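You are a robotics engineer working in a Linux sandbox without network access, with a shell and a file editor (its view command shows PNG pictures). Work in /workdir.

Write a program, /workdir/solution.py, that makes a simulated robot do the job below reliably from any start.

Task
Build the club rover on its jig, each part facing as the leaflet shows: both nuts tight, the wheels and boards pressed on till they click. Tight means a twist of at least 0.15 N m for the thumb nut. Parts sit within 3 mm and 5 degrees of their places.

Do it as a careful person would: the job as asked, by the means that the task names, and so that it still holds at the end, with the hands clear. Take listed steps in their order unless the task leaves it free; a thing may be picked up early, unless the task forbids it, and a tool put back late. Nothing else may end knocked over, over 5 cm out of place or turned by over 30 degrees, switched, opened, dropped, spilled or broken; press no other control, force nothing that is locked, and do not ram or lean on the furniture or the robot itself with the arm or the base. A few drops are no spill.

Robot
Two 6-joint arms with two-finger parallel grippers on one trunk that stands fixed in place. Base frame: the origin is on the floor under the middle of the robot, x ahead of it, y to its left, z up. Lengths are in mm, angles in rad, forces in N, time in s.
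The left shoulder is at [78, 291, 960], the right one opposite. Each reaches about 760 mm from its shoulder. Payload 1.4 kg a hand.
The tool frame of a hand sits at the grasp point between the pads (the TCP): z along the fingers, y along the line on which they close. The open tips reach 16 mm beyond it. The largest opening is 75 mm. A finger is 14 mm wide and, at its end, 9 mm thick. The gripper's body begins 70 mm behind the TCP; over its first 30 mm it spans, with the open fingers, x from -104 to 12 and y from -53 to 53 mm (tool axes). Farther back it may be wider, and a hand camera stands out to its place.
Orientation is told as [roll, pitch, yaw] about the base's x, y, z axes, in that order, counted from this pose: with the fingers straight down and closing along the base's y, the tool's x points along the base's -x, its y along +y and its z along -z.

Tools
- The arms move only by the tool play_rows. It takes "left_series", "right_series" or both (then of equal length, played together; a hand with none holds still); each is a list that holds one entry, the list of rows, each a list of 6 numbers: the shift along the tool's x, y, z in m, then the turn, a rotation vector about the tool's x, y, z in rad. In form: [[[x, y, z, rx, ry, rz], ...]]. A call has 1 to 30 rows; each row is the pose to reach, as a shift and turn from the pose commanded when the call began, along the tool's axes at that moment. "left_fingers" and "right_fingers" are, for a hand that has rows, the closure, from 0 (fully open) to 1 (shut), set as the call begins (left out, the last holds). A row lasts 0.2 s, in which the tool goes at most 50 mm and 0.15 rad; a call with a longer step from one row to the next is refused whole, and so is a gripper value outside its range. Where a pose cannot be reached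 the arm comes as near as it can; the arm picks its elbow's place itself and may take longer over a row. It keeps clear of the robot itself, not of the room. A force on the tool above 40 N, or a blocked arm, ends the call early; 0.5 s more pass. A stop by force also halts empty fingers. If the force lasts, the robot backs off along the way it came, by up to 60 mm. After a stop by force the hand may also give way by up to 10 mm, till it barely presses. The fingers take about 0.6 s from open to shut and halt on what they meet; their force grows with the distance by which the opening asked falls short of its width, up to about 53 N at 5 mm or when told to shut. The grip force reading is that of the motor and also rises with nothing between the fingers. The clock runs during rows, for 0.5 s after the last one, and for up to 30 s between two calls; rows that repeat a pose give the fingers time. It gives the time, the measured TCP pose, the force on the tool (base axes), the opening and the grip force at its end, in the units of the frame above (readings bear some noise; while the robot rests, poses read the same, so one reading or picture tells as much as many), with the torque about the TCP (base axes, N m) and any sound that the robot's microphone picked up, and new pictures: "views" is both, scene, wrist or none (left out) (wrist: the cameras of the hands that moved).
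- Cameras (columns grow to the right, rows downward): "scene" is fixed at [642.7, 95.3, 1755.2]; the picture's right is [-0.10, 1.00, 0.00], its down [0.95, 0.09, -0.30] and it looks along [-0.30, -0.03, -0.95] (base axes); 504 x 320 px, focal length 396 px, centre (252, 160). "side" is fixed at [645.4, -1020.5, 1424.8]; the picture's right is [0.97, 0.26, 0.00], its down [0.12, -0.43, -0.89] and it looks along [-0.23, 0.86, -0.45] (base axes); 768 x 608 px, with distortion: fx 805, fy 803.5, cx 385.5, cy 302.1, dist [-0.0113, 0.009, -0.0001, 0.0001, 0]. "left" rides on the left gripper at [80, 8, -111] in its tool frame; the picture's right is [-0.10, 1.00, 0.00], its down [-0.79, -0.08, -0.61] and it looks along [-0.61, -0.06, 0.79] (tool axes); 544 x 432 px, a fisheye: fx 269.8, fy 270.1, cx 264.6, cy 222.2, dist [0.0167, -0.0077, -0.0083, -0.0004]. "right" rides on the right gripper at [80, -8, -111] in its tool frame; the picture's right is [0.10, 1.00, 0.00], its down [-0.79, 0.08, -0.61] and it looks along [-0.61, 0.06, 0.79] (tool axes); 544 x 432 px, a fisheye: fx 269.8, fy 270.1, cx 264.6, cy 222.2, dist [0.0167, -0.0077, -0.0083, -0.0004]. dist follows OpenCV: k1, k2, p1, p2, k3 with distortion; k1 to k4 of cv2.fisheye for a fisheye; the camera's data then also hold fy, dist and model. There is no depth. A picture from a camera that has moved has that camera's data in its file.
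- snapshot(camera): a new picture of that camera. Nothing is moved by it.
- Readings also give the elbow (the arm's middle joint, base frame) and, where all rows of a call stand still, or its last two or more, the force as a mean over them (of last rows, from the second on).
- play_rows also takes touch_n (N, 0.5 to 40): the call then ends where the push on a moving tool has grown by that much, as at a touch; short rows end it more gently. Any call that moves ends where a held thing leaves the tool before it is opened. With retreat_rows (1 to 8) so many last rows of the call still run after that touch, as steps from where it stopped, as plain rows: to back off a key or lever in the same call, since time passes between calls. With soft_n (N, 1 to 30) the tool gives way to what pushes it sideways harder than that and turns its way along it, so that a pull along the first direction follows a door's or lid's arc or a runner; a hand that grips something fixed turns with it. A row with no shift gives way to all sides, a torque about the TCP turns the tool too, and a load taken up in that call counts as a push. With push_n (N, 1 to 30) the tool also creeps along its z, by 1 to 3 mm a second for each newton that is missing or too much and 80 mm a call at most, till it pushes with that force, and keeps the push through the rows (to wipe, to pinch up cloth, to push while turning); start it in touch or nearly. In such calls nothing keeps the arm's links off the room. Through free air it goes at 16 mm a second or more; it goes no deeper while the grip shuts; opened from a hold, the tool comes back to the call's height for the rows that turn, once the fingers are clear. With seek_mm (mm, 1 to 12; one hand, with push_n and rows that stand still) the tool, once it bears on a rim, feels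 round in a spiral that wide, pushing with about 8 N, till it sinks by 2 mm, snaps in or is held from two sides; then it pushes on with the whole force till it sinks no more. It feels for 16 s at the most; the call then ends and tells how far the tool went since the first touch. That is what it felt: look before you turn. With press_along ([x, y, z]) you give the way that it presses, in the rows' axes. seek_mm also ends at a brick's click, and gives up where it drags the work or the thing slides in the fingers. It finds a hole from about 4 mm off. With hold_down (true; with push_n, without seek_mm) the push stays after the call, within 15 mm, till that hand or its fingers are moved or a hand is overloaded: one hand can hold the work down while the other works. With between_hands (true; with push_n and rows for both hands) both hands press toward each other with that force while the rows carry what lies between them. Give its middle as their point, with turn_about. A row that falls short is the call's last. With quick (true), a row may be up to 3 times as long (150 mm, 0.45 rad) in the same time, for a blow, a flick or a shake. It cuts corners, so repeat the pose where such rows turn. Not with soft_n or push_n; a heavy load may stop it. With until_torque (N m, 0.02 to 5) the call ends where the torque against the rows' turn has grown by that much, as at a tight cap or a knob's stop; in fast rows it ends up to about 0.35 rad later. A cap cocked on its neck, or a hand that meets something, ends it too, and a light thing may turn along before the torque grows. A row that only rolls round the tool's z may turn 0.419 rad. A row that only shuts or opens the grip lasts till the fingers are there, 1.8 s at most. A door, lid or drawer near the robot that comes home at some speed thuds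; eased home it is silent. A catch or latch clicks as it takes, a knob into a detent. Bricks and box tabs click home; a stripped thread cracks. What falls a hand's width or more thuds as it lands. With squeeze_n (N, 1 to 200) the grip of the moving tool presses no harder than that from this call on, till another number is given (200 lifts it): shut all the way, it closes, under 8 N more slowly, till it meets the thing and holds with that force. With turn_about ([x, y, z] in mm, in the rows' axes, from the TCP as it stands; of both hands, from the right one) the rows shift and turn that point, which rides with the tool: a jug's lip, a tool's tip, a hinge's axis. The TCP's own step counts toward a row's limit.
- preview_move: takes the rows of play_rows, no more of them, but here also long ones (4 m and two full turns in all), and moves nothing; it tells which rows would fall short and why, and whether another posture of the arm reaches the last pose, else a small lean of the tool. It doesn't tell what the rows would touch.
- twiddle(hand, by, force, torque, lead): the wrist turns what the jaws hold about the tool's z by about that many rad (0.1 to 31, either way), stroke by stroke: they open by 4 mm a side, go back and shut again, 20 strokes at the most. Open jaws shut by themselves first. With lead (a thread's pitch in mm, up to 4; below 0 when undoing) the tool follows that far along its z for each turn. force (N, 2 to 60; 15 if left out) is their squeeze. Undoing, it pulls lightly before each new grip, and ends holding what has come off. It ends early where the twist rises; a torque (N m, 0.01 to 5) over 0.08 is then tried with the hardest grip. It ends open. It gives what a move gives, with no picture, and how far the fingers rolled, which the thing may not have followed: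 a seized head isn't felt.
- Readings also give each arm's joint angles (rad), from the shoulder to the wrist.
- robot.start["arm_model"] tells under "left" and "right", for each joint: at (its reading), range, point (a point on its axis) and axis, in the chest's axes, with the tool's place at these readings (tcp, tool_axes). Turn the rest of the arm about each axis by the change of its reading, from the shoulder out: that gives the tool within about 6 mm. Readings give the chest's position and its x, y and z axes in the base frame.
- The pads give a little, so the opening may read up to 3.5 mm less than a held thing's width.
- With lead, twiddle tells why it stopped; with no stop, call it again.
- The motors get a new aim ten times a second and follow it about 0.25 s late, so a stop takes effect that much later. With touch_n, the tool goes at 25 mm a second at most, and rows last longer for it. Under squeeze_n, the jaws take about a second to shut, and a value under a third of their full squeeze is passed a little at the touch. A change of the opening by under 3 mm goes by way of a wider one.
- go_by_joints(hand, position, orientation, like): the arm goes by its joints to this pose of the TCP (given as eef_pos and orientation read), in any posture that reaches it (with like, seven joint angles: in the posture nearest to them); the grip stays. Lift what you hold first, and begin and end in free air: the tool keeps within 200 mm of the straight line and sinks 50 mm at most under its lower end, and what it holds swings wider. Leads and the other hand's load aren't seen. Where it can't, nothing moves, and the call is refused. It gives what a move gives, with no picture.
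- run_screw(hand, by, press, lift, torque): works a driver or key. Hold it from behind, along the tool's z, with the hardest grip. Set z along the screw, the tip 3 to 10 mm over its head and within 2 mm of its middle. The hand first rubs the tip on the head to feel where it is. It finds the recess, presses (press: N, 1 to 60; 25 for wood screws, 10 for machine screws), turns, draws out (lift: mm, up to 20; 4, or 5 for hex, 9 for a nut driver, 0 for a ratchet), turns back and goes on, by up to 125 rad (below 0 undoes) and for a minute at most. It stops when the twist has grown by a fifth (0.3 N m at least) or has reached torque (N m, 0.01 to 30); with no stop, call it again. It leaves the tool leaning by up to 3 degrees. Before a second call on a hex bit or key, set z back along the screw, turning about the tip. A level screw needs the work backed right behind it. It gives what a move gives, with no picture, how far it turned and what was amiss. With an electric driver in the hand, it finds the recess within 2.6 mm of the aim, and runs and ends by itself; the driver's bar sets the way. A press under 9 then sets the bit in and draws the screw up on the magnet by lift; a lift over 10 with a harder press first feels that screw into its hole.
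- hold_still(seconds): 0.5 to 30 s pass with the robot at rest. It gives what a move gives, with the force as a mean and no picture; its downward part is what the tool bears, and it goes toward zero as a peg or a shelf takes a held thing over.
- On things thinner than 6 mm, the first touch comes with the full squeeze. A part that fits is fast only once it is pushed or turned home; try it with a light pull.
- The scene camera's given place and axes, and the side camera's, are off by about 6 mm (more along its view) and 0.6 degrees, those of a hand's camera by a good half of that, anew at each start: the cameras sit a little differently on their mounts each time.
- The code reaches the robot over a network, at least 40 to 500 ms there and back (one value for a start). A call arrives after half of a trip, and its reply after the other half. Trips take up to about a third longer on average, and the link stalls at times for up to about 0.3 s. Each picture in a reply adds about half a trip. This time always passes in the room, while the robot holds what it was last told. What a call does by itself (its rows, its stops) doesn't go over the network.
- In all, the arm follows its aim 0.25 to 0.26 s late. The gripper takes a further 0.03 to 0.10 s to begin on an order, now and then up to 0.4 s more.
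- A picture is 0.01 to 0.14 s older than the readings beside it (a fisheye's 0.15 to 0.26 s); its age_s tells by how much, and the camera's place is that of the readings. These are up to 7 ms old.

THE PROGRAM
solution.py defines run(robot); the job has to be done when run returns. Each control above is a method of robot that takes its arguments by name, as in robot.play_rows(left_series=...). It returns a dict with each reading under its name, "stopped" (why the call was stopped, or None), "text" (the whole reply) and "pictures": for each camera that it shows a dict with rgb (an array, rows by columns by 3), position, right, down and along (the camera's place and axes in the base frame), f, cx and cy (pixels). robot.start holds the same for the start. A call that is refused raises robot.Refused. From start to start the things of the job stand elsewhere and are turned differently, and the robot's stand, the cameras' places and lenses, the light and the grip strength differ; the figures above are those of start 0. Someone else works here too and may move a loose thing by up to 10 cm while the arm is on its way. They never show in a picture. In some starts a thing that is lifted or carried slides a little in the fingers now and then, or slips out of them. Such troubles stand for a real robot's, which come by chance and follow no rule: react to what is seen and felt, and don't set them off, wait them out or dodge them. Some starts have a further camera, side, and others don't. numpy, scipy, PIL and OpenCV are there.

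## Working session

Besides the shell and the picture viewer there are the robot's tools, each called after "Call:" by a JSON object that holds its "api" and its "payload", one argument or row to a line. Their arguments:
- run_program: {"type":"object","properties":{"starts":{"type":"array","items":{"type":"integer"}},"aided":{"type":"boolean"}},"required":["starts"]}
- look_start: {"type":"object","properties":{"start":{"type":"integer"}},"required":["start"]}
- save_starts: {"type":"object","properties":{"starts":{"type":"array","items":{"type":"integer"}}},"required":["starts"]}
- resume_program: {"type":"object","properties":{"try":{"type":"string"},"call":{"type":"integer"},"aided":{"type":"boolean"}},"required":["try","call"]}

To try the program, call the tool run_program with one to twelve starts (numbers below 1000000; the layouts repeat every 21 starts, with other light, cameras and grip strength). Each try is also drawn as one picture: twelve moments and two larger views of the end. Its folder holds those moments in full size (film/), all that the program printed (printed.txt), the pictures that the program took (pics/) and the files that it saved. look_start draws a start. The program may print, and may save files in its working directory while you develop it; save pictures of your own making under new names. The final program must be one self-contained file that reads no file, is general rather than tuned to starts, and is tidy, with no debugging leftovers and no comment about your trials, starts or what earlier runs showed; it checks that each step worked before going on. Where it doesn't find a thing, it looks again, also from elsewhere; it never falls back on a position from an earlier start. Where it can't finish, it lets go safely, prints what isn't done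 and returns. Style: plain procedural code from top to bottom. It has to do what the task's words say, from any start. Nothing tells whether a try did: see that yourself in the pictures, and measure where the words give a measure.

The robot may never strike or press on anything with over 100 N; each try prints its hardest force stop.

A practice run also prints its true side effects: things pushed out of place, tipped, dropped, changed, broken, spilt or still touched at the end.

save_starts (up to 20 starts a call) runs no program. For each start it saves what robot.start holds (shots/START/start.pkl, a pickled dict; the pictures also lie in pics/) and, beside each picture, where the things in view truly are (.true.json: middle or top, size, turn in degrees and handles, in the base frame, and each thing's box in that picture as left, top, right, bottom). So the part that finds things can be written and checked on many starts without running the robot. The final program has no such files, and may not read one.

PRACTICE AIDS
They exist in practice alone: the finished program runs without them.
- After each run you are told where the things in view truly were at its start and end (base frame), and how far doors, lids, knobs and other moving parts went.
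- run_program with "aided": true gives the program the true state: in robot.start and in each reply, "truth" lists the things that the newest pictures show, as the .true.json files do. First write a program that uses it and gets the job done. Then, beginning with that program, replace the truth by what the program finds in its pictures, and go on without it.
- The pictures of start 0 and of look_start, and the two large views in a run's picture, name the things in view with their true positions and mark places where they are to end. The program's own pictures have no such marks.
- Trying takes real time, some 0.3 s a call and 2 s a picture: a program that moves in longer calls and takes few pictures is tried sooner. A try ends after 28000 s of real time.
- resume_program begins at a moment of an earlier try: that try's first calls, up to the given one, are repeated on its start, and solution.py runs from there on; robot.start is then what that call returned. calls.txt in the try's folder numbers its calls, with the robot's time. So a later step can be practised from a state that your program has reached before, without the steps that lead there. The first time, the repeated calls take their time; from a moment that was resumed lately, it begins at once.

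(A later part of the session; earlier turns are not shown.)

```bash
cd /workdir/dev/src; cat i_search.py j_plan.py
```

```text
# ---------------------------------------------------------------- searching the bench

SIGHTS = unit(np.array([np.cos(np.arange(200) * 2.39996), np.sin(np.arange(200) * 2.39996), np.tan(np.arcsin(np.linspace(-0.995, 0.995, 200)))]).T)
TONE_CORNER, TONE_STEP, TONE_CELLS, STRAY_SHARE = np.array([-6, -6, 9.2]), 0.2, (72, 56, 29), 1e-5
GLOSS = {"green": 1, "maroon": 1, "teal": 1, "blue": 1, "cell": 0.6, "copper": 0.5, "red": 0.3, "yellow": 0.3, "orange": 0.2, "black": 0.15}
UNKNOWN = model([box("paper", 470, (192, 560), (TABLE, TABLE + 0.1)), box("paper", (-700, -395), (70, 560), (TABLE, TABLE + 0.1)),
                 box("paper", (405, 700), (75, 560), (MAT, MAT + 0.1))], 50)


def view_of(job, target, earlier=()):
    """A close picture of a point, if possible from another side than the earlier ones. None if no hand can get one."""
    options = []
    for arm in job.arms.values():
        q, sights, fars = viewpoints(job, arm, target, (170, 200, 240, 290, 350, 430))
        cost = fars / 110 + 2 * np.maximum(sights[:, 2] + 0.65, 0) + 0.25 * norm(q - arm.q)
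        for view in earlier:
            cost += 6 * np.maximum(sights @ unit(target - view.pose[:3, 3]) - 0.7, 0)
        options += [(cost[index], arm, q[index]) for index in np.argsort(cost)[:24:4]]
    for _, arm, q in sorted(options, key=lambda option: option[0]):
        view = look_from(job, arm, q)
        if view is not None:
            return view
    return None


def survey(job, points):
    """Pictures from the hands that show each of these points well, and twice if that can be done."""
    options = []
    for arm in job.arms.values():
        q = np.concatenate([viewpoints(job, arm, point, (250, 310, 390, 480))[0] for point in points[::len(points) // 14 + 1]])
        options += [(arm, row) for row in q[::len(q) // 1500 + 1]]
    cameras = np.concatenate([true_tool(job, arm, np.reshape([q for a, q in options if a is arm], (-1, 6))) @ mount_pose(arm)
                              for arm in job.arms.values()])
    local = carry(inverse(cameras), points)
    across, down = np.arctan2(local[..., 0], local[..., 2]), np.arctan2(local[..., 1], np.hypot(local[..., 0], local[..., 2]))
    steep = np.minimum((cameras[:, None, 2, 3] - MAT) / norm(local) / 0.7, 1)
    worth = (np.hypot(across, down) < 0.82) * (down < -0.15) * (down > -0.62) * steep * np.minimum(330 / norm(local), 1) ** 2
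    wanted, chosen, views = np.ones(len(points)), [], []
    while len(chosen) < 14 and (worth @ wanted).max() > 0.016 * len(points) + 0.5:
        best = (worth @ wanted).argmax()
        chosen.append(options[best])
        wanted *= 1 - 0.75 * worth[best]
        worth *= np.minimum(norm(cameras[:, :3, 3] - cameras[best, :3, 3]) / 120, 1)[:, None]
    while chosen:
        arm, q = chosen.pop(np.argmin([norm(q - arm.q) + 100 * (arm.hand == "right") for arm, q in chosen]))
        views.append(look_from(job, arm, q))
    return [view for view in views if view is not None and view.sure]


def bench_points(middle=(0, 0), radius=1000):
    """Points just above the bench, where a loose part may lie."""
    points = np.mgrid[-420:421:30, -190:171:30, MAT + 10:MAT + 11].reshape(3, -1).T
    return points[norm(points[:, :2] - middle[:2]) < radius]


def tone_cells(tones):
    cells = np.clip((tones - TONE_CORNER) / TONE_STEP, 0, np.array(TONE_CELLS) - 1).astype(int)
    return np.ravel_multi_index(np.moveaxis(cells, -1, 0), TONE_CELLS)


@lru_cache(None)
def tone_shares():
    """How often each paint shows in each cell of tones under changing light, shade and gloss. The last row: anything at all."""
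    random, count, shares = np.random.default_rng(0), 20000, []
    for name, (*colour, spread) in PAINTS.items():
        light = np.exp(random.normal(0, 0.13 * spread ** 2, count)) * np.minimum(random.uniform(0.3, 2.2, count), 1)
        gloss = GLOSS.get(name, 0.02) * 260 * random.random(count) ** 6
        cells = tone_cells(tone(np.minimum(np.outer(light, colour) + gloss[:, None], 255)))
        counts = np.bincount(cells, minlength=np.prod(TONE_CELLS)).reshape(TONE_CELLS) / count
        shares.append(sum(share * gaussian_filter(counts, width / TONE_STEP) for share, width in ((0.7, 0.2), (0.3, 0.5))).ravel())
    return np.float32(shares + [np.mean(shares, 0) + 2 * STRAY_SHARE])


def backdrop(job, view, ways, others):
    """Along a 2-D array of rays: the cells of the picture's tones, how well known things explain them, and how far these are."""
    pixels = project(view, ways)
    cells = tone_cells(tone(sample(view.image, pixels)))
    depth, paint, thing, _ = cast([(UNKNOWN, EYE), (job.setting, EYE)] + others + view.near, view.pose, ways.reshape(-1, 3))
    depth, paint = np.where(thing == 0, 1e4, depth).reshape(cells.shape), np.where(thing == 0, -1, paint).reshape(cells.shape)
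    explained = np.max([cv2.dilate(np.uint8(paint == index), np.ones((3, 3))) * tone_shares()[index, cells] for index in np.unique(paint)], 0)
    return cells, explained, np.where(in_picture(view, pixels), depth, 0)


def evidence(cells, explained, paint):
    """Log of the odds that pixels show a paint rather than what is known to be there."""
    return np.clip(np.log((tone_shares()[paint, cells] + STRAY_SHARE) / (explained + STRAY_SHARE)), -2, 3)


def cluttered(points):
    """Whether points lie among the tools and leads beside the mat."""
    return (np.abs(points[..., 0]) > 410) & (points[..., 1] > 55)


def likely_spots(job, kind, views, others, count):
    """Points just above the bench where the pictures show most of a part's telling colours."""
    grid = np.moveaxis(np.mgrid[-480:481:4, -196:241:4], 0, -1)
    floor = height_map(job, job.parts)[0][grid[..., 1] - MAP_CORNER[1], grid[..., 0] - MAP_CORNER[0]]
    points = np.dstack([grid, np.minimum(floor, DECK) + 10])
    total, weights = 0, 0.3
    for view in views:
        local = carry(inverse(view.pose), points)
        cells, explained, depth = backdrop(job, view, unit(local), others)
        weight = (depth > norm(local) - 15) * np.minimum(300 / norm(local), 1.5) ** 3
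        odds = np.max([evidence(cells, explained + 0.5 * tone_shares()[-1, cells], PAINT_INDEX[paint]) for paint in kind.telling], 0)
        total, weights = total + weight * np.maximum(odds, 0) ** 2, weights + weight
    heat, spots = cv2.GaussianBlur(total / weights, (0, 0), kind.radius / 10) * np.where(cluttered(grid), 0.05, 1), []
    job.heat = heat.copy()  #dbg
    while len(spots) < count and (not spots or heat.max() > 0.15 * spots[0][1]):
        spots.append((points[np.unravel_index(heat.argmax(), heat.shape)], heat.max()))
        heat[norm(grid - spots[-1][0][:2]) < 1.3 * kind.radius + 10] = 0
    return [spot for spot, _ in spots]


def appearances(kind):
    """For each direction of sight: evenly spread points on the part as it looks from there, their paints, and its area."""
    if kind.looks is None:
        points, paints, areas = [], [], []
        grid = np.mgrid[-1.3:1.3:44j, -1.3:1.3:44j, 60:61].reshape(3, -1).T
        for sight in SIGHTS:
            axes = Rotation.align_vectors([sight], [UP])[0].as_matrix()
            eye = pose_of(axes, kind.middle - 60 * kind.radius * sight)
            depth, paint, thing, _ = cast([(kind.shape, EYE)], eye, unit(grid))
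            seen = np.flatnonzero(thing == 0)
            chosen = seen[(np.arange(110) * 0.618034 % 1 * len(seen)).astype(int)]
            points.append(carry(eye, unit(grid)[chosen] * depth[chosen, None]))
            paints.append(paint[chosen])
            areas.append(len(seen) * (kind.radius * 2.6 / 43) ** 2)
        kind.looks = np.float32(points), np.array(paints), np.array(areas)
    return kind.looks


def patch_about(job, view, kind, spot, others):
    """The evidence for each of a part's paints round a spot, as a pinhole camera aimed there would see it: a pixel a mm."""
    toward = carry(inverse(view.pose), spot)
    far, half = norm(toward), int(1.3 * kind.radius + 25)
    aim = pose_of(Rotation.align_vectors([toward], [UP])[0].as_matrix(), (0, 0, 0))
    ways = np.moveaxis(np.mgrid[-half:half + 1, -half:half + 1], 0, -1)
    ways = unit(np.dstack([ways, np.full(ways.shape[:2], far)]))
    cells, explained, depth = backdrop(job, view, carry(aim, ways), others)
    odds = np.zeros((len(PAINTS),) + depth.shape, np.float32)
    for paint in {solid.paint for solid in kind.shape.solids}:
        odds[paint] = evidence(cells, explained, paint)
    middle = depth[half - 12:half + 13, half - 12:half + 13]
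    return Record(view=view, pose=view.pose @ aim, far=far, half=half, odds=odds, depth=depth * ways[..., 2],
                  worth=(middle > far - 30).mean() / far)


def colour_score(kind, patches, poses):
    """The evidence for a part at each of these poses, as an area."""
    points, paints, areas = appearances(kind)
    total = 0
    for patch in patches:
        local = np.float32(inverse(patch.pose) @ poses)
        look_ = (local[:, 2, :3] @ SIGHTS.T).argmax(1)
        seen = carry(local, points[look_])
        cells = np.clip(seen[..., :2] * (patch.far / seen[..., 2:]) + patch.half + 0.5, 0, 2 * patch.half).astype(np.int32)
        odds = patch.odds[paints[look_], cells[..., 0], cells[..., 1]] * (seen[..., 2] < patch.depth[cells[..., 0], cells[..., 1]] + 3)
        total = total + odds.mean(1) * areas[look_] * patch.worth
    return total / sum(patch.worth for patch in patches)


def differences(kind, pose, poses):
    """How far a part's outline would have to move from one pose to each of the others."""
    middles = norm(carry(poses, kind.middle[None])[:, 0] - carry(pose, kind.middle))
    cosines = (np.einsum("tij,nij->tn", (pose @ kind.turns)[:, :3, :3], poses[:, :3, :3]).max(0) - 1) / 2
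    return middles + kind.radius * np.arccos(np.clip(cosines, -1, 1))


def distinct_best(kind, poses, scores, count, spacing):
    chosen, scores = [], scores.copy()
    while len(chosen) < count and scores.max() > -np.inf:
        chosen.append(scores.argmax())
        scores[differences(kind, poses[chosen[-1]], poses) < spacing * kind.radius] = -np.inf
    return poses[chosen]


def search_pose(job, part, views, spot, others):
    """The pose near a spot in which a part explains the pictures best, with the fit's quality. None if the spot isn't seen."""
    kind, random = part.kind, np.random.default_rng(0)
    views = sorted(views, key=lambda view: norm(view.pose[:3, 3] - spot))
    views = [view for view in views if in_picture(view, project(view, carry(inverse(view.pose), spot)))][:6]
    patches = sorted((patch_about(job, view, kind, spot, others) for view in views), key=lambda patch: -patch.worth)[:4]
    patches = [patch for patch in patches if patch.worth > 1e-3]
    if not patches:
        return None
    lying = np.array([turn(2, yaw) @ rest.pose for rest in kind.rests for yaw in np.radians(np.arange(0, 360, 15))])
    poses = np.tile(EYE, (5000, 1, 1))
    poses[:, :3, :3] = Rotation.random(len(poses), random_state=1).as_matrix()
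    poses[:2500, :3, :3] = lying[np.arange(2500) % len(lying), :3, :3]
    poses[:, :3, 3] = spot + random.normal(0, 2 + kind.radius / 6, (len(poses), 3)) - poses[:, :3, :3] @ kind.middle
    poses[:, 2, 3] -= clearance(height_map(job, job.parts)[0], poses, kind.shape.corners[::2])
    poses = distinct_best(kind, poses, colour_score(kind, patches, poses), 32, 0.5)
    for size in np.geomspace(1, 0.15, 12):
        nudges = np.tile(EYE, (len(poses), int(900 / len(poses)), 1, 1))
        steps = random.normal(0, size, nudges[:, 1:].shape[:2] + (6,)) * (3, 3, 3, 0.16, 0.16, 0.16)
        nudges[:, 1:, :3, :3] = Rotation.from_rotvec(steps[..., 3:].reshape(-1, 3)).as_matrix().reshape(steps.shape[:2] + (3, 3))
        nudges[:, 1:, :3, 3] = steps[..., :3]
        tried = poses[:, None] @ shift(kind.middle) @ nudges @ shift(-kind.middle)
        scores = colour_score(kind, patches, tried.reshape(-1, 4, 4)).reshape(tried.shape[:2])
        poses = distinct_best(kind, tried[np.arange(len(tried)), scores.argmax(1)], scores.max(1), max(4, int(0.8 * len(tried))), 0.4)
    scene, fits = [(job.setting, EYE)] + others, []
    for pose in poses:
        found = fit_edges(kind.shape, pose, [patch.view for patch in patches], scene, (3, 3, 3, 0.15, 0.15, 0.15), (4, 2), shift(kind.middle))
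        found.colour = colour_score(kind, patches, found.pose[None])[0] / appearances(kind)[2].mean()
        found.quality, found.views = found.score * max(found.colour, 0), [patch.view for patch in patches]
        fits.append(found)
    job.fits = fits  #dbg
    best = max(fits, key=lambda found: found.quality)
    rivals = [found.quality for found in fits if differences(kind, best.pose, found.pose[None])[0] > 0.5 * kind.radius]
    best.lead = best.quality / max(rivals + [0.01])
    return best


def presence(job, part, pose, view):
    """How well one picture shows a part at a pose: the share of its outline that is found, and the evidence of its colours."""
    kind, others = part.kind, known_parts(job, part)
    patch = patch_about(job, view, kind, carry(pose, kind.middle), others)
    patch.worth = 1
    edges = fit_edges(kind.shape, pose, [view], surroundings(job, part), (0.5, 0.5, 0.5, 0.01, 0.01, 0.01), (2,), shift(kind.middle))
    return np.array([edges.score, colour_score(kind, [patch], pose[None])[0] / appearances(kind)[2].mean()])


def convincing(found):
    return found is not None and found.score > 0.35 and found.quality > 0.55


def look_closely(job, part, spot, views):
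    """Takes close pictures of a spot from several sides, until they show the part there or show that it isn't."""
    close, found = [], None
    for count in range(4):
        close += [view for view in [view_of(job, spot, close)] if view is not None]
        if count:
            found = search_pose(job, part, close + views, spot, known_parts(job, part))
            print(" closely", part.name, spot.round(), found and np.round([found.score, found.colour, found.lead], 2))  #dbg
            if found is None or found.quality < 0.1 * count or (convincing(found) and found.lead > 1.15):
                break
            spot = carry(found.pose, part.kind.middle)
    return found


def note_place(job, part, found):
    part.pose = refit_lying(job, part, found.pose, found.views, (3, 2)).pose
    part.views, part.spot = found.views, carry(part.pose, part.kind.middle)
    part.plain = found.lead > 1.3 and (part.kind is WHEEL or laid_flat(job, part, part.pose) is not None)


def find_part(job, part, views):
    """Looks for a part in these pictures, and has a closer look where they leave doubt. Tells whether it was found."""
    others, doubtful = known_parts(job, part), []
    for spot in likely_spots(job, part.kind, views, others, 3):
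        found = search_pose(job, part, views, spot, others)
        convincing(found) or print(" find", part.name, spot.round(), found and np.round([found.score, found.colour, found.lead], 2))  #dbg
        if convincing(found):
            note_place(job, part, found)
            return True
        doubtful.append(spot)
    for spot in doubtful:
        found = look_closely(job, part, spot, views)
        if convincing(found):
            note_place(job, part, found)
            return True
    return False


def find_parts(job, views):
    """Finds the parts that have no pose. Of two alike, the one that lies farther left is to go on the left."""
    for kind in (MOTOR, CLAMP, BATTERY, LINE_SENSOR, WHEEL, CONTROLLER, SONAR, NUT):
        missing = [part for part in job.parts if part.kind is kind and part.pose is None]
        if all([find_part(job, part, views) for part in missing]) and len(missing) == 2 and missing[0].spot[0] > missing[1].spot[0]:
            first, second = [{key: vars(part)[key] for key in ("pose", "views", "spot", "plain")} for part in missing]
            vars(missing[0]).update(second)
            vars(missing[1]).update(first)


def locate(job, part):
    """Makes sure of how a loose part lies. If it isn't where it was, it is sought round about, then on the whole bench."""
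    if part.pose is not None and part.plain:
        return
    for radius in (0, 140, 1000, 1000)[0 if part.spot is not None else 2:]:
        if radius:
            part.pose = None
            views = survey(job, bench_points(UP if part.spot is None else part.spot, radius))
            if not find_part(job, part, views):
                continue
        found = look_closely(job, part, part.spot, part.views)
        if convincing(found):
            return note_place(job, part, found)
    part.pose = None
    raise Trouble(f"the {part.name} is nowhere to be seen")


def lose_sight_of(part):
    """What was known about a part's pose no longer holds."""
    part.views, part.plain = [], False
    if part.pose is not None:
        part.spot = carry(part.pose, part.kind.middle)


# ---------------------------------------------------------------- choosing grasps

def grasps_for(kind):
    if kind.grasps is None:
        kind.grasps = grasps_of(kind.shape, kind.pinches)
    return kind.grasps


def some_grasps(grasps, chosen):
    return Record(poses=grasps.poses[chosen], widths=grasps.widths[chosen], costs=grasps.costs[chosen])


def seat_costs(job, arm, part, grasps, maps):
    """For each grasp the cost of bringing the part into its place, and the part's pose there.

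    The part goes the last `drop` mm without the fingers needing room. The clamp's holes allow a slant.
    """
    slants = np.array((0, 4, -4, 8, -8) if part.kind is CLAMP else (0,))
    seats = job.chassis @ shift(-part.way * part.drop) @ part.home @ turn(0, np.radians(slants))[:, None] @ part.kind.turns
    seats = seats.reshape(-1, 4, 4)
    sunk = shift(1.5 * part.way - 2.5 * UP) if part.kind is WHEEL else EYE
    cost = grasp_table(job, arm, grasps, sunk @ seats, maps, 2, -part.way * (part.stroke + 8 - part.drop))[0]
    cost += np.repeat(np.abs(slants) / 8, len(part.kind.turns))[:, None]
    return cost.min(0), seats[cost.argmin(0)]


def free_spots(job, part, maps):
    """A few well separated spots on the mat where there is room to lay the part down, the best first."""
    free = (maps[1] < MAT + 1) & (maps[0] > MAT - 0.01)
    room = cv2.distanceTransform(free.astype(np.uint8), cv2.DIST_L2, 3)
    spots = np.mgrid[-330:331:10, -140:121:10].reshape(2, -1).T
    spare = room[spots[:, 1] - MAP_CORNER[1], spots[:, 0] - MAP_CORNER[0]] - part.kind.radius
    feet = carry(inverse(job.jig), np.array(list(ARM_FOOT.values())))[:, :2]
    awkward = np.abs(norm(spots[:, None] - feet) - 400)
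    cost = np.where(spare > 4, awkward.min(1) / 100 + awkward.max(1) / 200 - np.minimum(spare, 30) / 20, np.inf)
    chosen = []
    while np.isfinite(cost.min()) and len(chosen) < 4:
        chosen.append(spots[cost.argmin()])
        cost[norm(spots - chosen[-1]) < 90] = np.inf
    return chosen


def set_downs(job, part, maps):
    """Poses in which the part may be laid down on the way, each with a cost for the chance that it topples."""
    for spot in free_spots(job, part, maps):
        for rest in part.kind.rests:
            if rest.tipping > 9:
                round_on_top = part.kind.round_about is not None and abs(rest.pose[2, part.kind.round_about]) > 0.9
                for yaw in range(0, 1 if round_on_top else 360, 30):
                    yield shift(*spot, MAT) @ turn(2, np.radians(yaw)) @ rest.pose, 3 + 12 / rest.tipping


def thinned(cost, count):
    """Indices of the cheapest few grasps and of an even choice among the other possible ones."""
    possible = np.flatnonzero(np.isfinite(cost))
    return np.r_[possible[np.argsort(cost[possible])[:count // 4]], possible[::len(possible) // count + 1]]


def meeting_poses(job):
    """Poses of a part, turned every way, low over the bench between the two arms."""
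    poses = np.tile(EYE, (900, 1, 1))
    poses[:, :3, :3] = Rotation.random(len(poses), random_state=0).as_matrix()
    poses[:, :3, 3] = carry(inverse(job.jig), np.array([(420, 0, 890), (480, 0, 900), (380, 0, 910)]))[np.arange(len(poses)) % 3]
    return poses


def hands_apart(giving, giver_width, taking, taker_width):
    """The least distance between two grippers on one part, also while either of them comes or goes."""
    points = np.r_[pad_points(taker_width + 8)[::2], pad_points(taker_width, False), body_points(taker_width)]
    poses = shift(0, 0, 12) @ inverse(giving) @ taking, inverse(giving) @ taking, inverse(giving) @ taking @ shift(0, 0, -12)
    return distance_to(gripper_room(giver_width), carry(np.array(poses), points)).min()


def plan_hand_over(job, grasps, takes, to_go, maps):
    """The cheapest way to pass a part from one hand to the other, or None."""
    arms, meetings, best = list(job.arms.values()), meeting_poses(job), None
    for giver, taker in ((0, 1), (1, 0)):
        sets = np.unique(thinned(takes[giver], 80)), np.unique(thinned(to_go[taker], 60))
        if not (len(sets[0]) and len(sets[1])):
            continue
        tools = [meetings[:, None] @ grasps.poses[chosen] for chosen in sets]
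        rooms = [np.where(poses[..., 2, 2] < 0.1, solve(job, arms[index], poses)[1], 0) for index, poses in zip((giver, taker), tools)]
        common = np.float32(rooms[0] > 0.2).T @ np.float32(rooms[1] > 0.2)
        facing = grasps.poses[sets[0], :3, 2] @ grasps.poses[sets[1], :3, 2].T
        cost = takes[giver, sets[0], None] + to_go[taker, sets[1]] + 2 * facing + np.where(common > 1, 4 + 2 / np.sqrt(common + 1), np.inf)
        for pair in np.argsort(cost, None)[:500]:
            first, second = np.unravel_index(pair, cost.shape)
            if cost[first, second] >= (best.cost if best else np.inf):
                break
            giving, taking = sets[0][first], sets[1][second]
            space = hands_apart(grasps.poses[giving], grasps.widths[giving], grasps.poses[taking], grasps.widths[taking])
            total = cost[first, second] + max(0, 8 - space) / 2
            if space < 2 or (best and total >= best.cost):
                continue
            room = np.minimum(rooms[0][:, first], rooms[1][:, second])
            for index in np.argsort(-room)[:min(5, int(common[first, second]))]:
                both = np.array([tools[0][index, first], tools[1][index, second]])
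                q = [solve(job, arms[hand], tool)[0] for hand, tool in zip((giver, taker), both)]
                if clearance(maps[2], both, body_points(40)).min() > 20 and arms_apart(job, arms[giver], *q, ARM_BALLS)[0] > 20:
                    best = Record(cost=total, giver=giver, giving=giving, taker=taker, taking=taking, pose=meetings[index])
                    break
    return best


def plan_move(job, part):
    """The next move with a part: which arm takes it how, who takes it over, and where it goes.

    The move is final if it ends at the part's place. Otherwise the part is laid down to be grasped anew.
    """
    maps, arms = height_map(job, [part]), list(job.arms.values())
    grasps, turns = grasps_for(part.kind), part.kind.turns
    takes, lying = map(np.array, zip(*[grasp_costs(job, arm, grasps, part.pose @ turns, maps) for arm in arms]))
    to_go, goals = map(np.array, zip(*[seat_costs(job, arm, part, grasps, maps) for arm in arms]))
    takes += np.random.default_rng(part.tries).random(takes.shape) * min(part.tries, 3) * 0.4
    final = np.ones(to_go.shape, bool)
    if (takes + to_go).min() > 7.5 and np.isfinite(takes).any():
        chosen = np.unique(np.concatenate([thinned(cost, 70) for cost in (*takes, *to_go, grasps.costs)]))
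        grasps = some_grasps(grasps, chosen)
        takes, lying, to_go, goals, final = [table[:, chosen] for table in (takes, lying, to_go, goals, final)]
        stops = []
        for pose, risk in set_downs(job, part, maps):
            cost, poses = map(np.array, zip(*[grasp_costs(job, arm, grasps, pose @ turns, maps) for arm in arms]))
            stops.append((cost, poses, risk))
        for cost, poses, risk in stops * 3:
            through = cost + (cost + to_go).min() + risk
            better = through < to_go
            to_go[better], goals[better], final[better] = through[better], poses[better], False

    def hold(hand, index):
        return Record(arm=arms[hand], grasp=grasps.poses[index], width=grasps.widths[index], start=lying[hand, index],
                      goal=goals[hand, index], final=final[hand, index], taker=None)
    total = takes + to_go
    passing = plan_hand_over(job, grasps, takes, to_go, maps) if total.min() > 12 else None
    if passing and passing.cost < total.min():
        move = hold(passing.giver, passing.giving)
        move.taker = hold(passing.taker, passing.taking)
        move.taker.start = move.goal = passing.pose
        move.cost = passing.cost  #dbg
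        return move
    if not np.isfinite(total.min()):
        raise Trouble(f"no grasp leads from where the {part.name} lies to its place")
    move = hold(*np.unravel_index(total.argmin(), total.shape))
    move.cost = total.min()  #dbg
    return move
```

```bash
cd /workdir/dev/src; cat k_handle.py l_turn.py m_main.py
```

```text
# ---------------------------------------------------------------- picking up and laying down

def between_pads(grasp, tool):
    """The pose that a part takes in the hand: the pads set its side and two of its angles."""
    step = to_step(inverse(grasp) @ tool) * (1, 0, 1, 0, 1, 0)
    return inverse(grasp @ from_step(step))


def close_on(job, arm, part, grasp, width):
    """Brings the open fingers from their standoff round the part and shuts them."""
    goal = part.pose @ grasp
    creep(job, arm, goal @ shift(0, 0, -14))
    hover(job, arm, goal, 1.1, 4)
    grip = between_pads(grasp, inverse(part.pose) @ actual(job, arm))
    print(" close", rel(actual(job, arm), goal)[:3], end=" ")  #dbg
    stay(job, arm, 3, 0, squeeze_n=200)
    print("gap", arm.gap, width)  #dbg
    if not width - 5 < arm.gap < width + 2.5:
        raise Trouble(f"the {part.name} is not between the fingers")
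    return grip


def pick(job, part, move):
    arm = move.arm
    print("##", part.name, arm.hand, move.width, show(move.start @ move.grasp), show(move.goal @ move.grasp), round(move.cost, 1), "t", job.robot.last["time_s"])  #dbg
    part.pose = move.start
    travel_to(job, arm, part.pose @ move.grasp @ shift(0, 0, -STANDOFF), opening_for(move.width))
    view = hands_seen_from(job, look(job, arm))
    found = refit_lying(job, part, part.pose, [view] + part.views[:2])
    there = presence(job, part, found.pose, view)
    print(" refit", round(found.score, 2), there.round(2), rel(found.pose, part.pose), end="")  #dbg
    if there[0] < 0.2 and there[1] < 0.8 or there.prod() < 0.15:
        raise Trouble(f"the {part.name} is not where it was")
    part.pose = found.pose
    arm.grip = close_on(job, arm, part, move.grasp, move.width)
    arm.held, arm.width, part.origin = part, move.width, part.pose
    lose_sight_of(part)
    if way_to_go(job, part) is None:
        glide(job, arm, shift(0, 0, 25) @ commanded(job, arm), 12)


def check_grip(job, arm, views):
    if arm.gap < arm.width - 6:
        raise Trouble(f"the {arm.held.name} has slipped out")
    found = refit_held(job, arm, views)
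    grip = inverse(actual(job, arm)) @ found.pose
    print(" grip", round(found.score, 2), found.count, rel(grip, arm.grip))  #dbg
    arm.grip, arm.held.pose = grip, found.pose


def hand_over(job, giver, move):
    """Holds the part out for the other hand, which takes it with the grasp of `move`."""
    part, taker = giver.held, move.arm
    park(job, taker)
    travel_to(job, giver, move.start @ inverse(giver.grip))
    check_grip(job, giver, [look(job, giver)])
    travel_to(job, taker, part.pose @ move.grasp @ shift(0, 0, -STANDOFF - 15), opening_for(move.width))
    for back in (STANDOFF, 22):
        creep(job, taker, part.pose @ move.grasp @ shift(0, 0, -back))
        found = refit(job, part, part.pose, [hands_seen_from(job, look(job, taker))], (2, 2, 2, 0.03, 0.03, 0.03))
        print(" offered", round(found.score, 2), found.count, rel(found.pose, part.pose))  #dbg
        giver.grip, part.pose = inverse(actual(job, giver)) @ found.pose, found.pose
    grip = close_on(job, taker, part, move.grasp, move.width)
    taker.held, taker.grip, taker.width = part, grip, move.width
    release(job, giver)
    park(job, giver)
    check_grip(job, taker, [look(job, taker)])


def relax(job, arm):
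    """Takes the load off the hand where it stands."""
    play(job, arm, np.linspace(aimed(arm), arm.q + arm.lead, 4)[1:])


def release(job, arm, by=6):
    """Opens the fingers and draws them back."""
    part, arm.held = arm.held, None
    clear = actual(job, arm) @ shift(0, 0, -STANDOFF)
    stay(job, arm, 3, min(75, arm.gap + by + 1))
    for _ in range(3):
        with suppress(Trouble):
            creep(job, arm, clear, 5)
            break
    return part


def lay_down(job, arm, pose):
    travel_to(job, arm, shift(0, 0, 20) @ pose @ inverse(arm.grip))
    check_grip(job, arm, [look(job, arm)])
    for height in (7, -0.5):
        creep(job, arm, shift(0, 0, height) @ pose @ inverse(arm.grip))
    part = release(job, arm, 9)
    part.pose = pose
    lose_sight_of(part)


def watch(job, arm, part):
    """The other hand's view of a part from the side while this hand works there, or None."""
    other, tool = job.arms[OTHER[arm.hand]], actual(job, arm)
    target = carry(part.pose, part.kind.middle)
    q, sights, fars = viewpoints(job, other, target, (180, 220, 260, 310, 370))
    free = np.flatnonzero(arms_apart(job, other, q, arm.q) > 48)
    q, sights, fars = q[free], sights[free], fars[free]
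    own = unit(target - (tool @ mount_pose(arm))[:3, 3])
    scene = [(PALM, tool), (model(finger_solids(arm.gap), 20), tool)] + known_parts(job, part)
    spots = carry(part.pose, part.kind.shape.corners[::len(part.kind.shape.corners) // 7]) * 0.9 + 0.1 * target
    hidden = np.mean([cast(scene, shift(spot), -sights)[0] < 500 for spot in spots], 0)
    cost = fars / 150 - 1.5 * norm(np.cross(sights, own)) + 0.15 * norm(q - other.q) + 2 * hidden + np.maximum(sights[:, 2] + 0.5, 0) * 2
    for index in np.argsort(cost)[:6]:
        if route(job, other, q[index]) is not None:
            print(" watch", fars[index], round(hidden[index], 1), sights[index].round(1), end="")  #dbg
            return look_from(job, other, q[index])
    return None


# ---------------------------------------------------------------- putting in

FEELING_SPOTS = np.array([(0, 0)] + [(radius * np.cos(angle), radius * np.sin(angle)) for radius, angles in (
    (1.3, np.arange(5) * 2.51), (2.3, np.arange(7) * 1.8)) for angle in angles])


def way_left(job, arm, seat):
    """How far the held part still is from its seat, along its way in."""
    return (job.chassis @ seat - arm.held.pose)[:3, 3] @ arm.held.way


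def on_way(job, arm, seat, left):
    """The tool's pose when the held part is still `left` mm from its seat, which is given in the chassis' frame."""
    return shift(-arm.held.way * left) @ job.chassis @ seat @ inverse(arm.grip)


def press(job, arm, tools, forces):
    """Plays tool poses while the soft joints press the held part on with these forces."""
    part = arm.held
    q = joints_for(job, arm, np.array(tools))
    give = [force_offset(job, arm, q[-1], carry(part.pose, part.plug), force) for force in np.eye(3)]
    return play(job, arm, q + arm.lead + np.array(forces) @ give)


def is_in(job, arm, seat):
    return clicked(job) or way_left(job, arm, seat) < arm.held.stroke - arm.held.drop - (4 if arm.held.kind is WHEEL else 2.6)


def corner_first(job, arm, seat):
    """Dips one corner of the held part into its bay, slides it into the bay's corner and levels it there."""
    part, maps = arm.held, height_map(job, [arm.held])
    at_rim, options = on_way(job, arm, seat, part.stroke - part.drop), []
    for toward in np.array([(x, y, 0) for x in SIDES for y in SIDES[part.kind is MOTOR:]]):
        low = (at_rim @ arm.grip)[:3, 3] + (toward - UP) * part.foot
        slant = np.array([0, 0, 0, -0.065 * toward[1], 0.13 * toward[0], 0])
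        deepest = shift(low - 3 * UP) @ from_step(slant) @ shift(-low) @ at_rim
        room = np.minimum([clearance(maps[1], deepest, pad_points(arm.gap)), clearance(maps[1], deepest, body_points(arm.gap)) - 4,
                           solve(job, arm, shift(7 * UP + 4 * toward) @ deepest)[1] * 60], 3)
        options.append((norm(low - at_rim[:3, 3]) / 30 - room.min() - 0.2 * room.sum(), toward, low, slant))
    _, toward, low, slant = min(options, key=lambda option: option[0])

    def tool(offset, share=1.0):
        return shift(low + offset) @ from_step(share * slant) @ shift(-low) @ at_rim
    start, end = -toward * (2.5, 3.5, 0), 4 * toward
    hover(job, arm, tool(start + 4 * UP), (1.2, 1.8, 2), 3, arm.grip)
    print("  hover", toward[:2], rel(part.pose, tool(start + 4 * UP) @ arm.grip)[:3], end="")  #dbg
    offsets = np.r_[np.linspace(start + 4 * UP, start - 3 * UP, 6)[1:], np.linspace(start, end, 7)[1:] - 3 * UP]
    tools = [tool(offset) for offset in offsets] + [tool(end - (4 - share) * UP, share) for share in np.linspace(1, 0, 7)[1:]]
    press(job, arm, tools, np.outer([0, 0, 0, 0.8, 1.6] + [2] * 12, -UP))
    print(" level", rel(part.pose, job.chassis @ seat)[:3], end="")  #dbg
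    there = (part.pose - at_rim @ arm.grip)[:3, 3] * (1, 1, 0) - 0.5 * toward
    press(job, arm, [tool(offset - 5.5 * UP, 0) for offset in np.linspace(end, there, 4)[1:]], [-2 * UP] * 3)
    print(" end", rel(part.pose, job.chassis @ seat), is_in(job, arm, seat))  #dbg
    return is_in(job, arm, seat)


def feel_in(job, arm, seat):
    """Sets the held part on the rim of its place and feels about, pressing lightly, until it slips in."""
    part = arm.held
    rim, level = part.stroke - part.drop, part.way == 0
    hover(job, arm, on_way(job, arm, seat, rim + 3), np.where(level, 0.7, 1.5), 4, arm.grip @ shift(part.plug))
    print("  hover", rel(part.pose, job.chassis @ seat), end="")  #dbg
    press(job, arm, [on_way(job, arm, seat, rim + left) for left in (2, 1, 0, -1, -2, -3, -3)], np.outer((0, 0, 0, 0, 0.5, 1, 1.6), part.way))
    lead, drag = np.zeros(3), 2.0
    for spot in FEELING_SPOTS @ np.eye(3)[level] + carry(job.chassis @ seat, part.plug):
        print(" ", rel(part.pose, job.chassis @ seat)[:3], end="")  #dbg
        if is_in(job, arm, seat):
            break
        way = unit((spot - carry(part.pose, part.plug)) * level)
        leads = np.linspace(lead, spot - carry(job.chassis @ seat, part.plug) + drag * way, 5)[1:]
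        press(job, arm, [shift(step) @ on_way(job, arm, seat, rim - 3) for step in leads], [1.3 * part.way] * 4)
        lead, drag = leads[-1], np.clip(drag + 0.7 * (spot - carry(part.pose, part.plug)) @ way, 0.5, 5)
    print(" ", is_in(job, arm, seat))  #dbg
    return is_in(job, arm, seat)


def push_home(job, arm, seat):
    """Presses the held part home; a part that should click is pressed harder until it does. Tells whether it is home."""
    part = arm.held
    for force in (2, 3.5, 5.5, 8, 11) if part.clicks else (2.0,):
        if clicked(job):
            break
        aside = (part.pose - job.chassis @ seat)[:3, 3] * (part.way == 0)
        goal = shift(0.7 * aside) @ on_way(job, arm, seat, -part.drop if part.clicks else 0)
        press(job, arm, [goal] * 3, np.outer((0.7, 0.85, 1), force * part.way))
        print("  push", force, rel(part.pose, job.chassis @ seat), wrench(job, arm)[:3].round(1), job.heard)  #dbg
    return clicked(job) or not part.clicks


def clicked(job):
    """Whether the last thing heard since the part came to its place was a click rather than a coming off."""
    sounds = [sound for sound in job.heard if sound in ("snap", "click", "pop")]
    return bool(sounds) and sounds[-1] != "pop"


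def measure(job, arm, watched):
    """Looks at the held part and the chassis with both hands' cameras."""
    views = [look(job, arm)] + ([hands_seen_from(job, look(job, job.arms[OTHER[arm.hand]]))] if watched else [])
    refit_chassis(job, views)
    if arm.held is not None:
        check_grip(job, arm, views)
    return views


def off_home(job, part):
    """How far a part is from its place along its way in and across it, and by how many degrees it is turned."""
    homes = job.chassis @ part.home @ part.kind.turns
    angle = apart(homes, part.pose)[1].min()
    if part.kind.round_about is not None:
        angle = np.degrees(np.arccos(min(homes[0, :3, part.kind.round_about] @ part.pose[:3, part.kind.round_about], 1)))
    left = (homes[0] - part.pose)[:3, 3]
    return left @ part.way, norm(left * (part.way == 0)), angle


def way_to_go(job, part):
    """For a nut on its stud, a wheel on its shaft or a board in its socket, the way that is left. Else None."""
    along, across, angle = off_home(job, part)
    engaged = (part.clicks or part.kind is NUT) and -3 < along < part.stroke - 1.5 and across < 2.5 and angle < 8
    return along if engaged else None


def put_in(job, arm, goal):
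    """Brings the held part into its place, lets go and looks where it has come to rest."""
    part, seat, views = arm.held, inverse(job.chassis) @ goal, []
    job.heard = []
    if way_to_go(job, part) is None:
        travel_to(job, arm, on_way(job, arm, seat, part.stroke - part.drop + 8))
        views = [look(job, arm)]
        check_grip(job, arm, views)
        views += [view for view in [watch(job, arm, part)] if view]
        refit_chassis(job, views)
        check_grip(job, arm, views)
        for attempt in range(5):
            if attempt:
                creep(job, arm, on_way(job, arm, seat, part.stroke - part.drop + 7))
                measure(job, arm, len(views) > 1)
            if (corner_first if part.foot else feel_in)(job, arm, seat):
                if push_home(job, arm, seat):
                    break
                relax(job, arm)
                measure(job, arm, len(views) > 1)
                if (way_to_go(job, part) or 9) < 3.5:
                    break
        else:
            creep(job, arm, on_way(job, arm, seat, part.stroke - part.drop + 9))
            raise Trouble(f"the {part.name} does not go in")
    else:
        push_home(job, arm, seat)
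    relax(job, arm)
    release(job, arm)
    part.pose = job.chassis @ shift(-part.way * 5 * (part.kind is NUT)) @ pose_of(seat[:3, :3], part.home[:3, 3])
    if part.kind is CLAMP:
        homes = job.chassis @ part.home @ part.kind.turns
        part.pose = homes[apart(homes, part.pose)[1].argmin()]
    part.fast = clicked(job)
    check_place(job, part, measure(job, arm, len(views) > 1))


def check_place(job, part, views):
    """Finds a part at or near its place and notes whether it is done."""
    found = refit(job, part, part.pose, views)
    part.pose = found.pose
    lose_sight_of(part)
    along, across, angle = off_home(job, part)
    print(" END", round(found.score, 2), np.round([along, across, angle], 1), "chassis", rel(job.chassis @ shift(0, 0, DECK), shift(0, 0, DECK))[[0, 1, 5]], job.heard)  #dbg
    part.plain = found.score > 0.3 and way_to_go(job, part) is not None
    held_fast = part.fast or not (part.clicks or part.kind is NUT)
    part.done = held_fast and found.score > 0.25 and abs(along) < 2 and across < 2.6 and angle < 4.5


def move_part(job, part):
    """Takes a part to its place, or to where it can be grasped better."""
    move = plan_move(job, part)
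    pick(job, part, move)
    if move.taker is not None:
        print("## over to", move.taker.width, show(move.taker.start @ move.taker.grasp), show(move.taker.goal @ move.taker.grasp))  #dbg
        hand_over(job, move.arm, move.taker)
        move = move.taker
    if move.final:
        put_in(job, move.arm, move.goal)
    else:
        lay_down(job, move.arm, move.goal)


# ---------------------------------------------------------------- tightening a nut

NUT_OPENING, NUT_TWIST, THREAD_PITCH = 38.0, 0.22, 0.8


def plan_strokes(job, part):
    """The arm and grasp that can turn a nut farthest, with the nut's poses along one clockwise stroke."""
    maps, grasps = height_map(job, [part]), grasps_for(NUT)
    seat = job.chassis @ shift(0, 0, 2.5) @ part.home
    poses, best = seat @ turn(2, -np.radians(np.arange(0, 720, 6))), None
    for arm in job.arms.values():
        cost, tools = grasp_table(job, arm, grasps, poses[:60], maps, (NUT_OPENING - 22.7) / 2, (0, 0, 6))
        cost, swing = np.r_[cost, cost], np.tile(solve(job, arm, tools)[0][..., 5], (2, 1))
        for length in range(24, 5, -1):
            windows = np.lib.stride_tricks.sliding_window_view(np.arange(120), length)[:60]
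            total = cost[windows].mean(1) + cost[windows].max(1) / 2 + 40 / length
            total[np.abs(np.diff(swing[windows], axis=1)).max(1) > 0.5] = np.inf
            first, grasp = np.unravel_index(total.argmin(), total.shape)
            if total[first, grasp] < (best.cost if best else np.inf):
                best = Record(cost=total[first, grasp], arm=arm, grasp=grasps.poses[grasp], poses=poses[windows[first]])
    if best is None:
        raise Trouble(f"no hand can turn the {part.name}")
    return best


def stroke(job, arm, plan, height, push):
    """Turns the nut through one stroke and swings the open fingers back. Gives the angle turned, and whether the twist stopped it."""
    sweep = np.radians(6) * (len(plan.poses) - 1)
    angles = np.linspace(0, sweep, int(sweep / 0.135) + 2)
    nuts = shift(0, 0, height) @ job.chassis @ plan.start @ turn(2, -angles)
    q = joints_for(job, arm, nuts @ plan.grasp)
    if np.abs((actual(job, arm) - nuts[0] @ plan.grasp)[:3, 3]).max() > 2.2:
        hover(job, arm, nuts[0] @ plan.grasp, 2.2, 2)
    rows = q + np.linspace(1, 0, len(q))[:, None] * arm.lead + [force_offset(job, arm, row, nuts[0, :3, 3], -push * UP) for row in q]
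    stay(job, arm, 2, 0, squeeze_n=50)
    if not 19 < arm.gap < 25:
        raise Trouble("the nut is not between the fingers")
    reply = play(job, arm, rows[1:], until_torque=NUT_TWIST)
    reached = norm(q - arm.q).argmin()
    print(f" [{np.degrees(angles[reached]):.0f} {wrench(job, arm)[5]:.2f} g{arm.gap} z{(actual(job, arm) - nuts[reached] @ plan.grasp)[2, 3]:.1f}{' STOP' * bool(reply['stopped'])}]", end="")  #dbg
    back = (q + np.linspace(1, 0, len(q))[:, None] * arm.lead)[:reached:2][::-1]
    play(job, arm, np.r_[[q[reached]] * 2, back, q[:1] + arm.lead], NUT_OPENING, quick=True)
    arm.lead = arm.lead + 0.4 * (q[0] - arm.q)
    return angles[reached], bool(reply["stopped"])


def tighten(job, part):
    """Turns a nut down, stroke by stroke, until it has twice in a row withstood the twist."""
    plan = plan_strokes(job, part)
    arm, plan.start = plan.arm, inverse(job.chassis) @ plan.poses[0]
    standoff = plan.poses[0] @ plan.grasp @ shift(0, 0, -STANDOFF)
    print("## tighten", arm.hand, show(standoff), len(plan.poses) * 6, "t", job.robot.last["time_s"])  #dbg
    travel_to(job, arm, standoff, NUT_OPENING)
    refit_chassis(job, [look(job, arm)])
    creep(job, arm, standoff @ shift(0, 0, STANDOFF - 14))
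    turned, withstood, height = 0, 0, way_to_go(job, part)
    while withstood < 2 and turned < 9 * 2 * np.pi:
        left = np.clip(height - 2.3 - THREAD_PITCH * turned / (2 * np.pi), 0, 2.5)
        angle, stopped = stroke(job, arm, plan, left, 1.5 if turned < 6 and height > 3 else 0.3)
        turned, withstood = turned + angle, (withstood + 1) * stopped
    creep(job, arm, standoff, 5)
    print(" TIGHT", round(turned / 2 / np.pi, 1), "t", job.robot.last["time_s"])  #dbg
    part.pose, part.fast = job.chassis @ shift(0, 0, 1) @ part.home, withstood >= 2
    views = [look(job, arm)]
    views += [view for view in [watch(job, arm, part)] if view]
    refit_chassis(job, views)
    check_place(job, part, views)


# ---------------------------------------------------------------- the job

def draw_back(job, arm):
    """Takes a hand a little way back and up from whatever it is near."""
    regain_aim(job, arm)
    tool = actual(job, arm)
    if clearance(height_map(job, [arm.held])[2], tool, hand_points(arm)) < 15:
        back = -arm.held.way * 14 if arm.held is not None and way_to_go(job, arm.held) is not None else -tool[:3, 2] * 20
        for step in (back, back + 15 * UP):
            with suppress(Trouble):
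                creep(job, arm, shift(step) @ tool, 5)


def put_aside(job, arm):
    """Lays the held part down on the mat, as near to a way in which it can rest as the hand allows."""
    part, maps = arm.held, height_map(job, [arm.held])
    grasp = Record(poses=inverse(arm.grip)[None], widths=np.array([arm.width]), costs=np.zeros(1))
    stops = [(part.origin, 1)] * (way_to_go(job, Record(**{**vars(part), "pose": part.origin})) is None) + list(set_downs(job, part, maps))
    options = [(risk + cost[0], poses[0]) for pose, risk in stops for lift in (0, 3)
               for cost, poses in [grasp_costs(job, arm, grasp, shift(0, 0, lift) @ pose @ part.kind.turns, maps)]]
    cost, pose = min(options, key=lambda option: option[0])
    lay_down(job, arm, pose if np.isfinite(cost) else part.origin)


def recover(job):
    """Gets both hands empty and clear after something went wrong."""
    for arm in sorted(job.arms.values(), key=lambda arm: arm.held is not None):
        with suppress(Trouble):
            if arm.held is not None and arm.gap < arm.width - 6:
                part, arm.held = arm.held, None
                lose_sight_of(part)
                part.pose, part.spot[2] = None, MAT + 10
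            elif arm.held is not None and way_to_go(job, arm.held) is not None:
                relax(job, arm)
                release(job, arm)
            elif arm.held is None:
                stay(job, arm, 2, min(75, max(arm.gap + 6, 20)))
            draw_back(job, arm)
            if arm.held is not None:
                put_aside(job, arm)
        if arm.held is not None:
            with suppress(Trouble):
                release(job, arm)


def build_in(job, part):
    """Works on a part until it is in its place."""
    for _ in range(14):
        try:
            locate(job, part)
            if part.kind is NUT and way_to_go(job, part) is not None:
                tighten(job, part)
            else:
                move_part(job, part)
        except Trouble as trouble:
            print(f"{trouble}; trying again")
            part.tries += 1
            recover(job)
            lose_sight_of(part)
        if part.done:
            return
    raise Trouble(f"the {part.name} could not be built in")


def look_round(job):
    """Learns how the arms stand and where the parts lie."""
    for arm in job.arms.values():
        park(job, arm)
    views = survey(job, bench_points())
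    for arm in job.arms.values():
        calibrate_mount(arm, [view for view in views if view.hand == arm.hand])
    find_parts(job, views)
    for part in job.parts:
        if part.pose is None:
            locate(job, part)


def run(robot):
    job = start_job(robot)
    try:
        look_round(job)
        for part in job.parts:
            build_in(job, part)
    except Trouble as trouble:
        print(f"Giving up: {trouble}.")
        recover(job)
    for arm in job.arms.values():
        with suppress(Trouble):
            park(job, arm)
    missing = [part.name for part in job.parts if not part.done]
    print("Not done: " + ", ".join(missing) + "." if missing else "The rover is built.")
```

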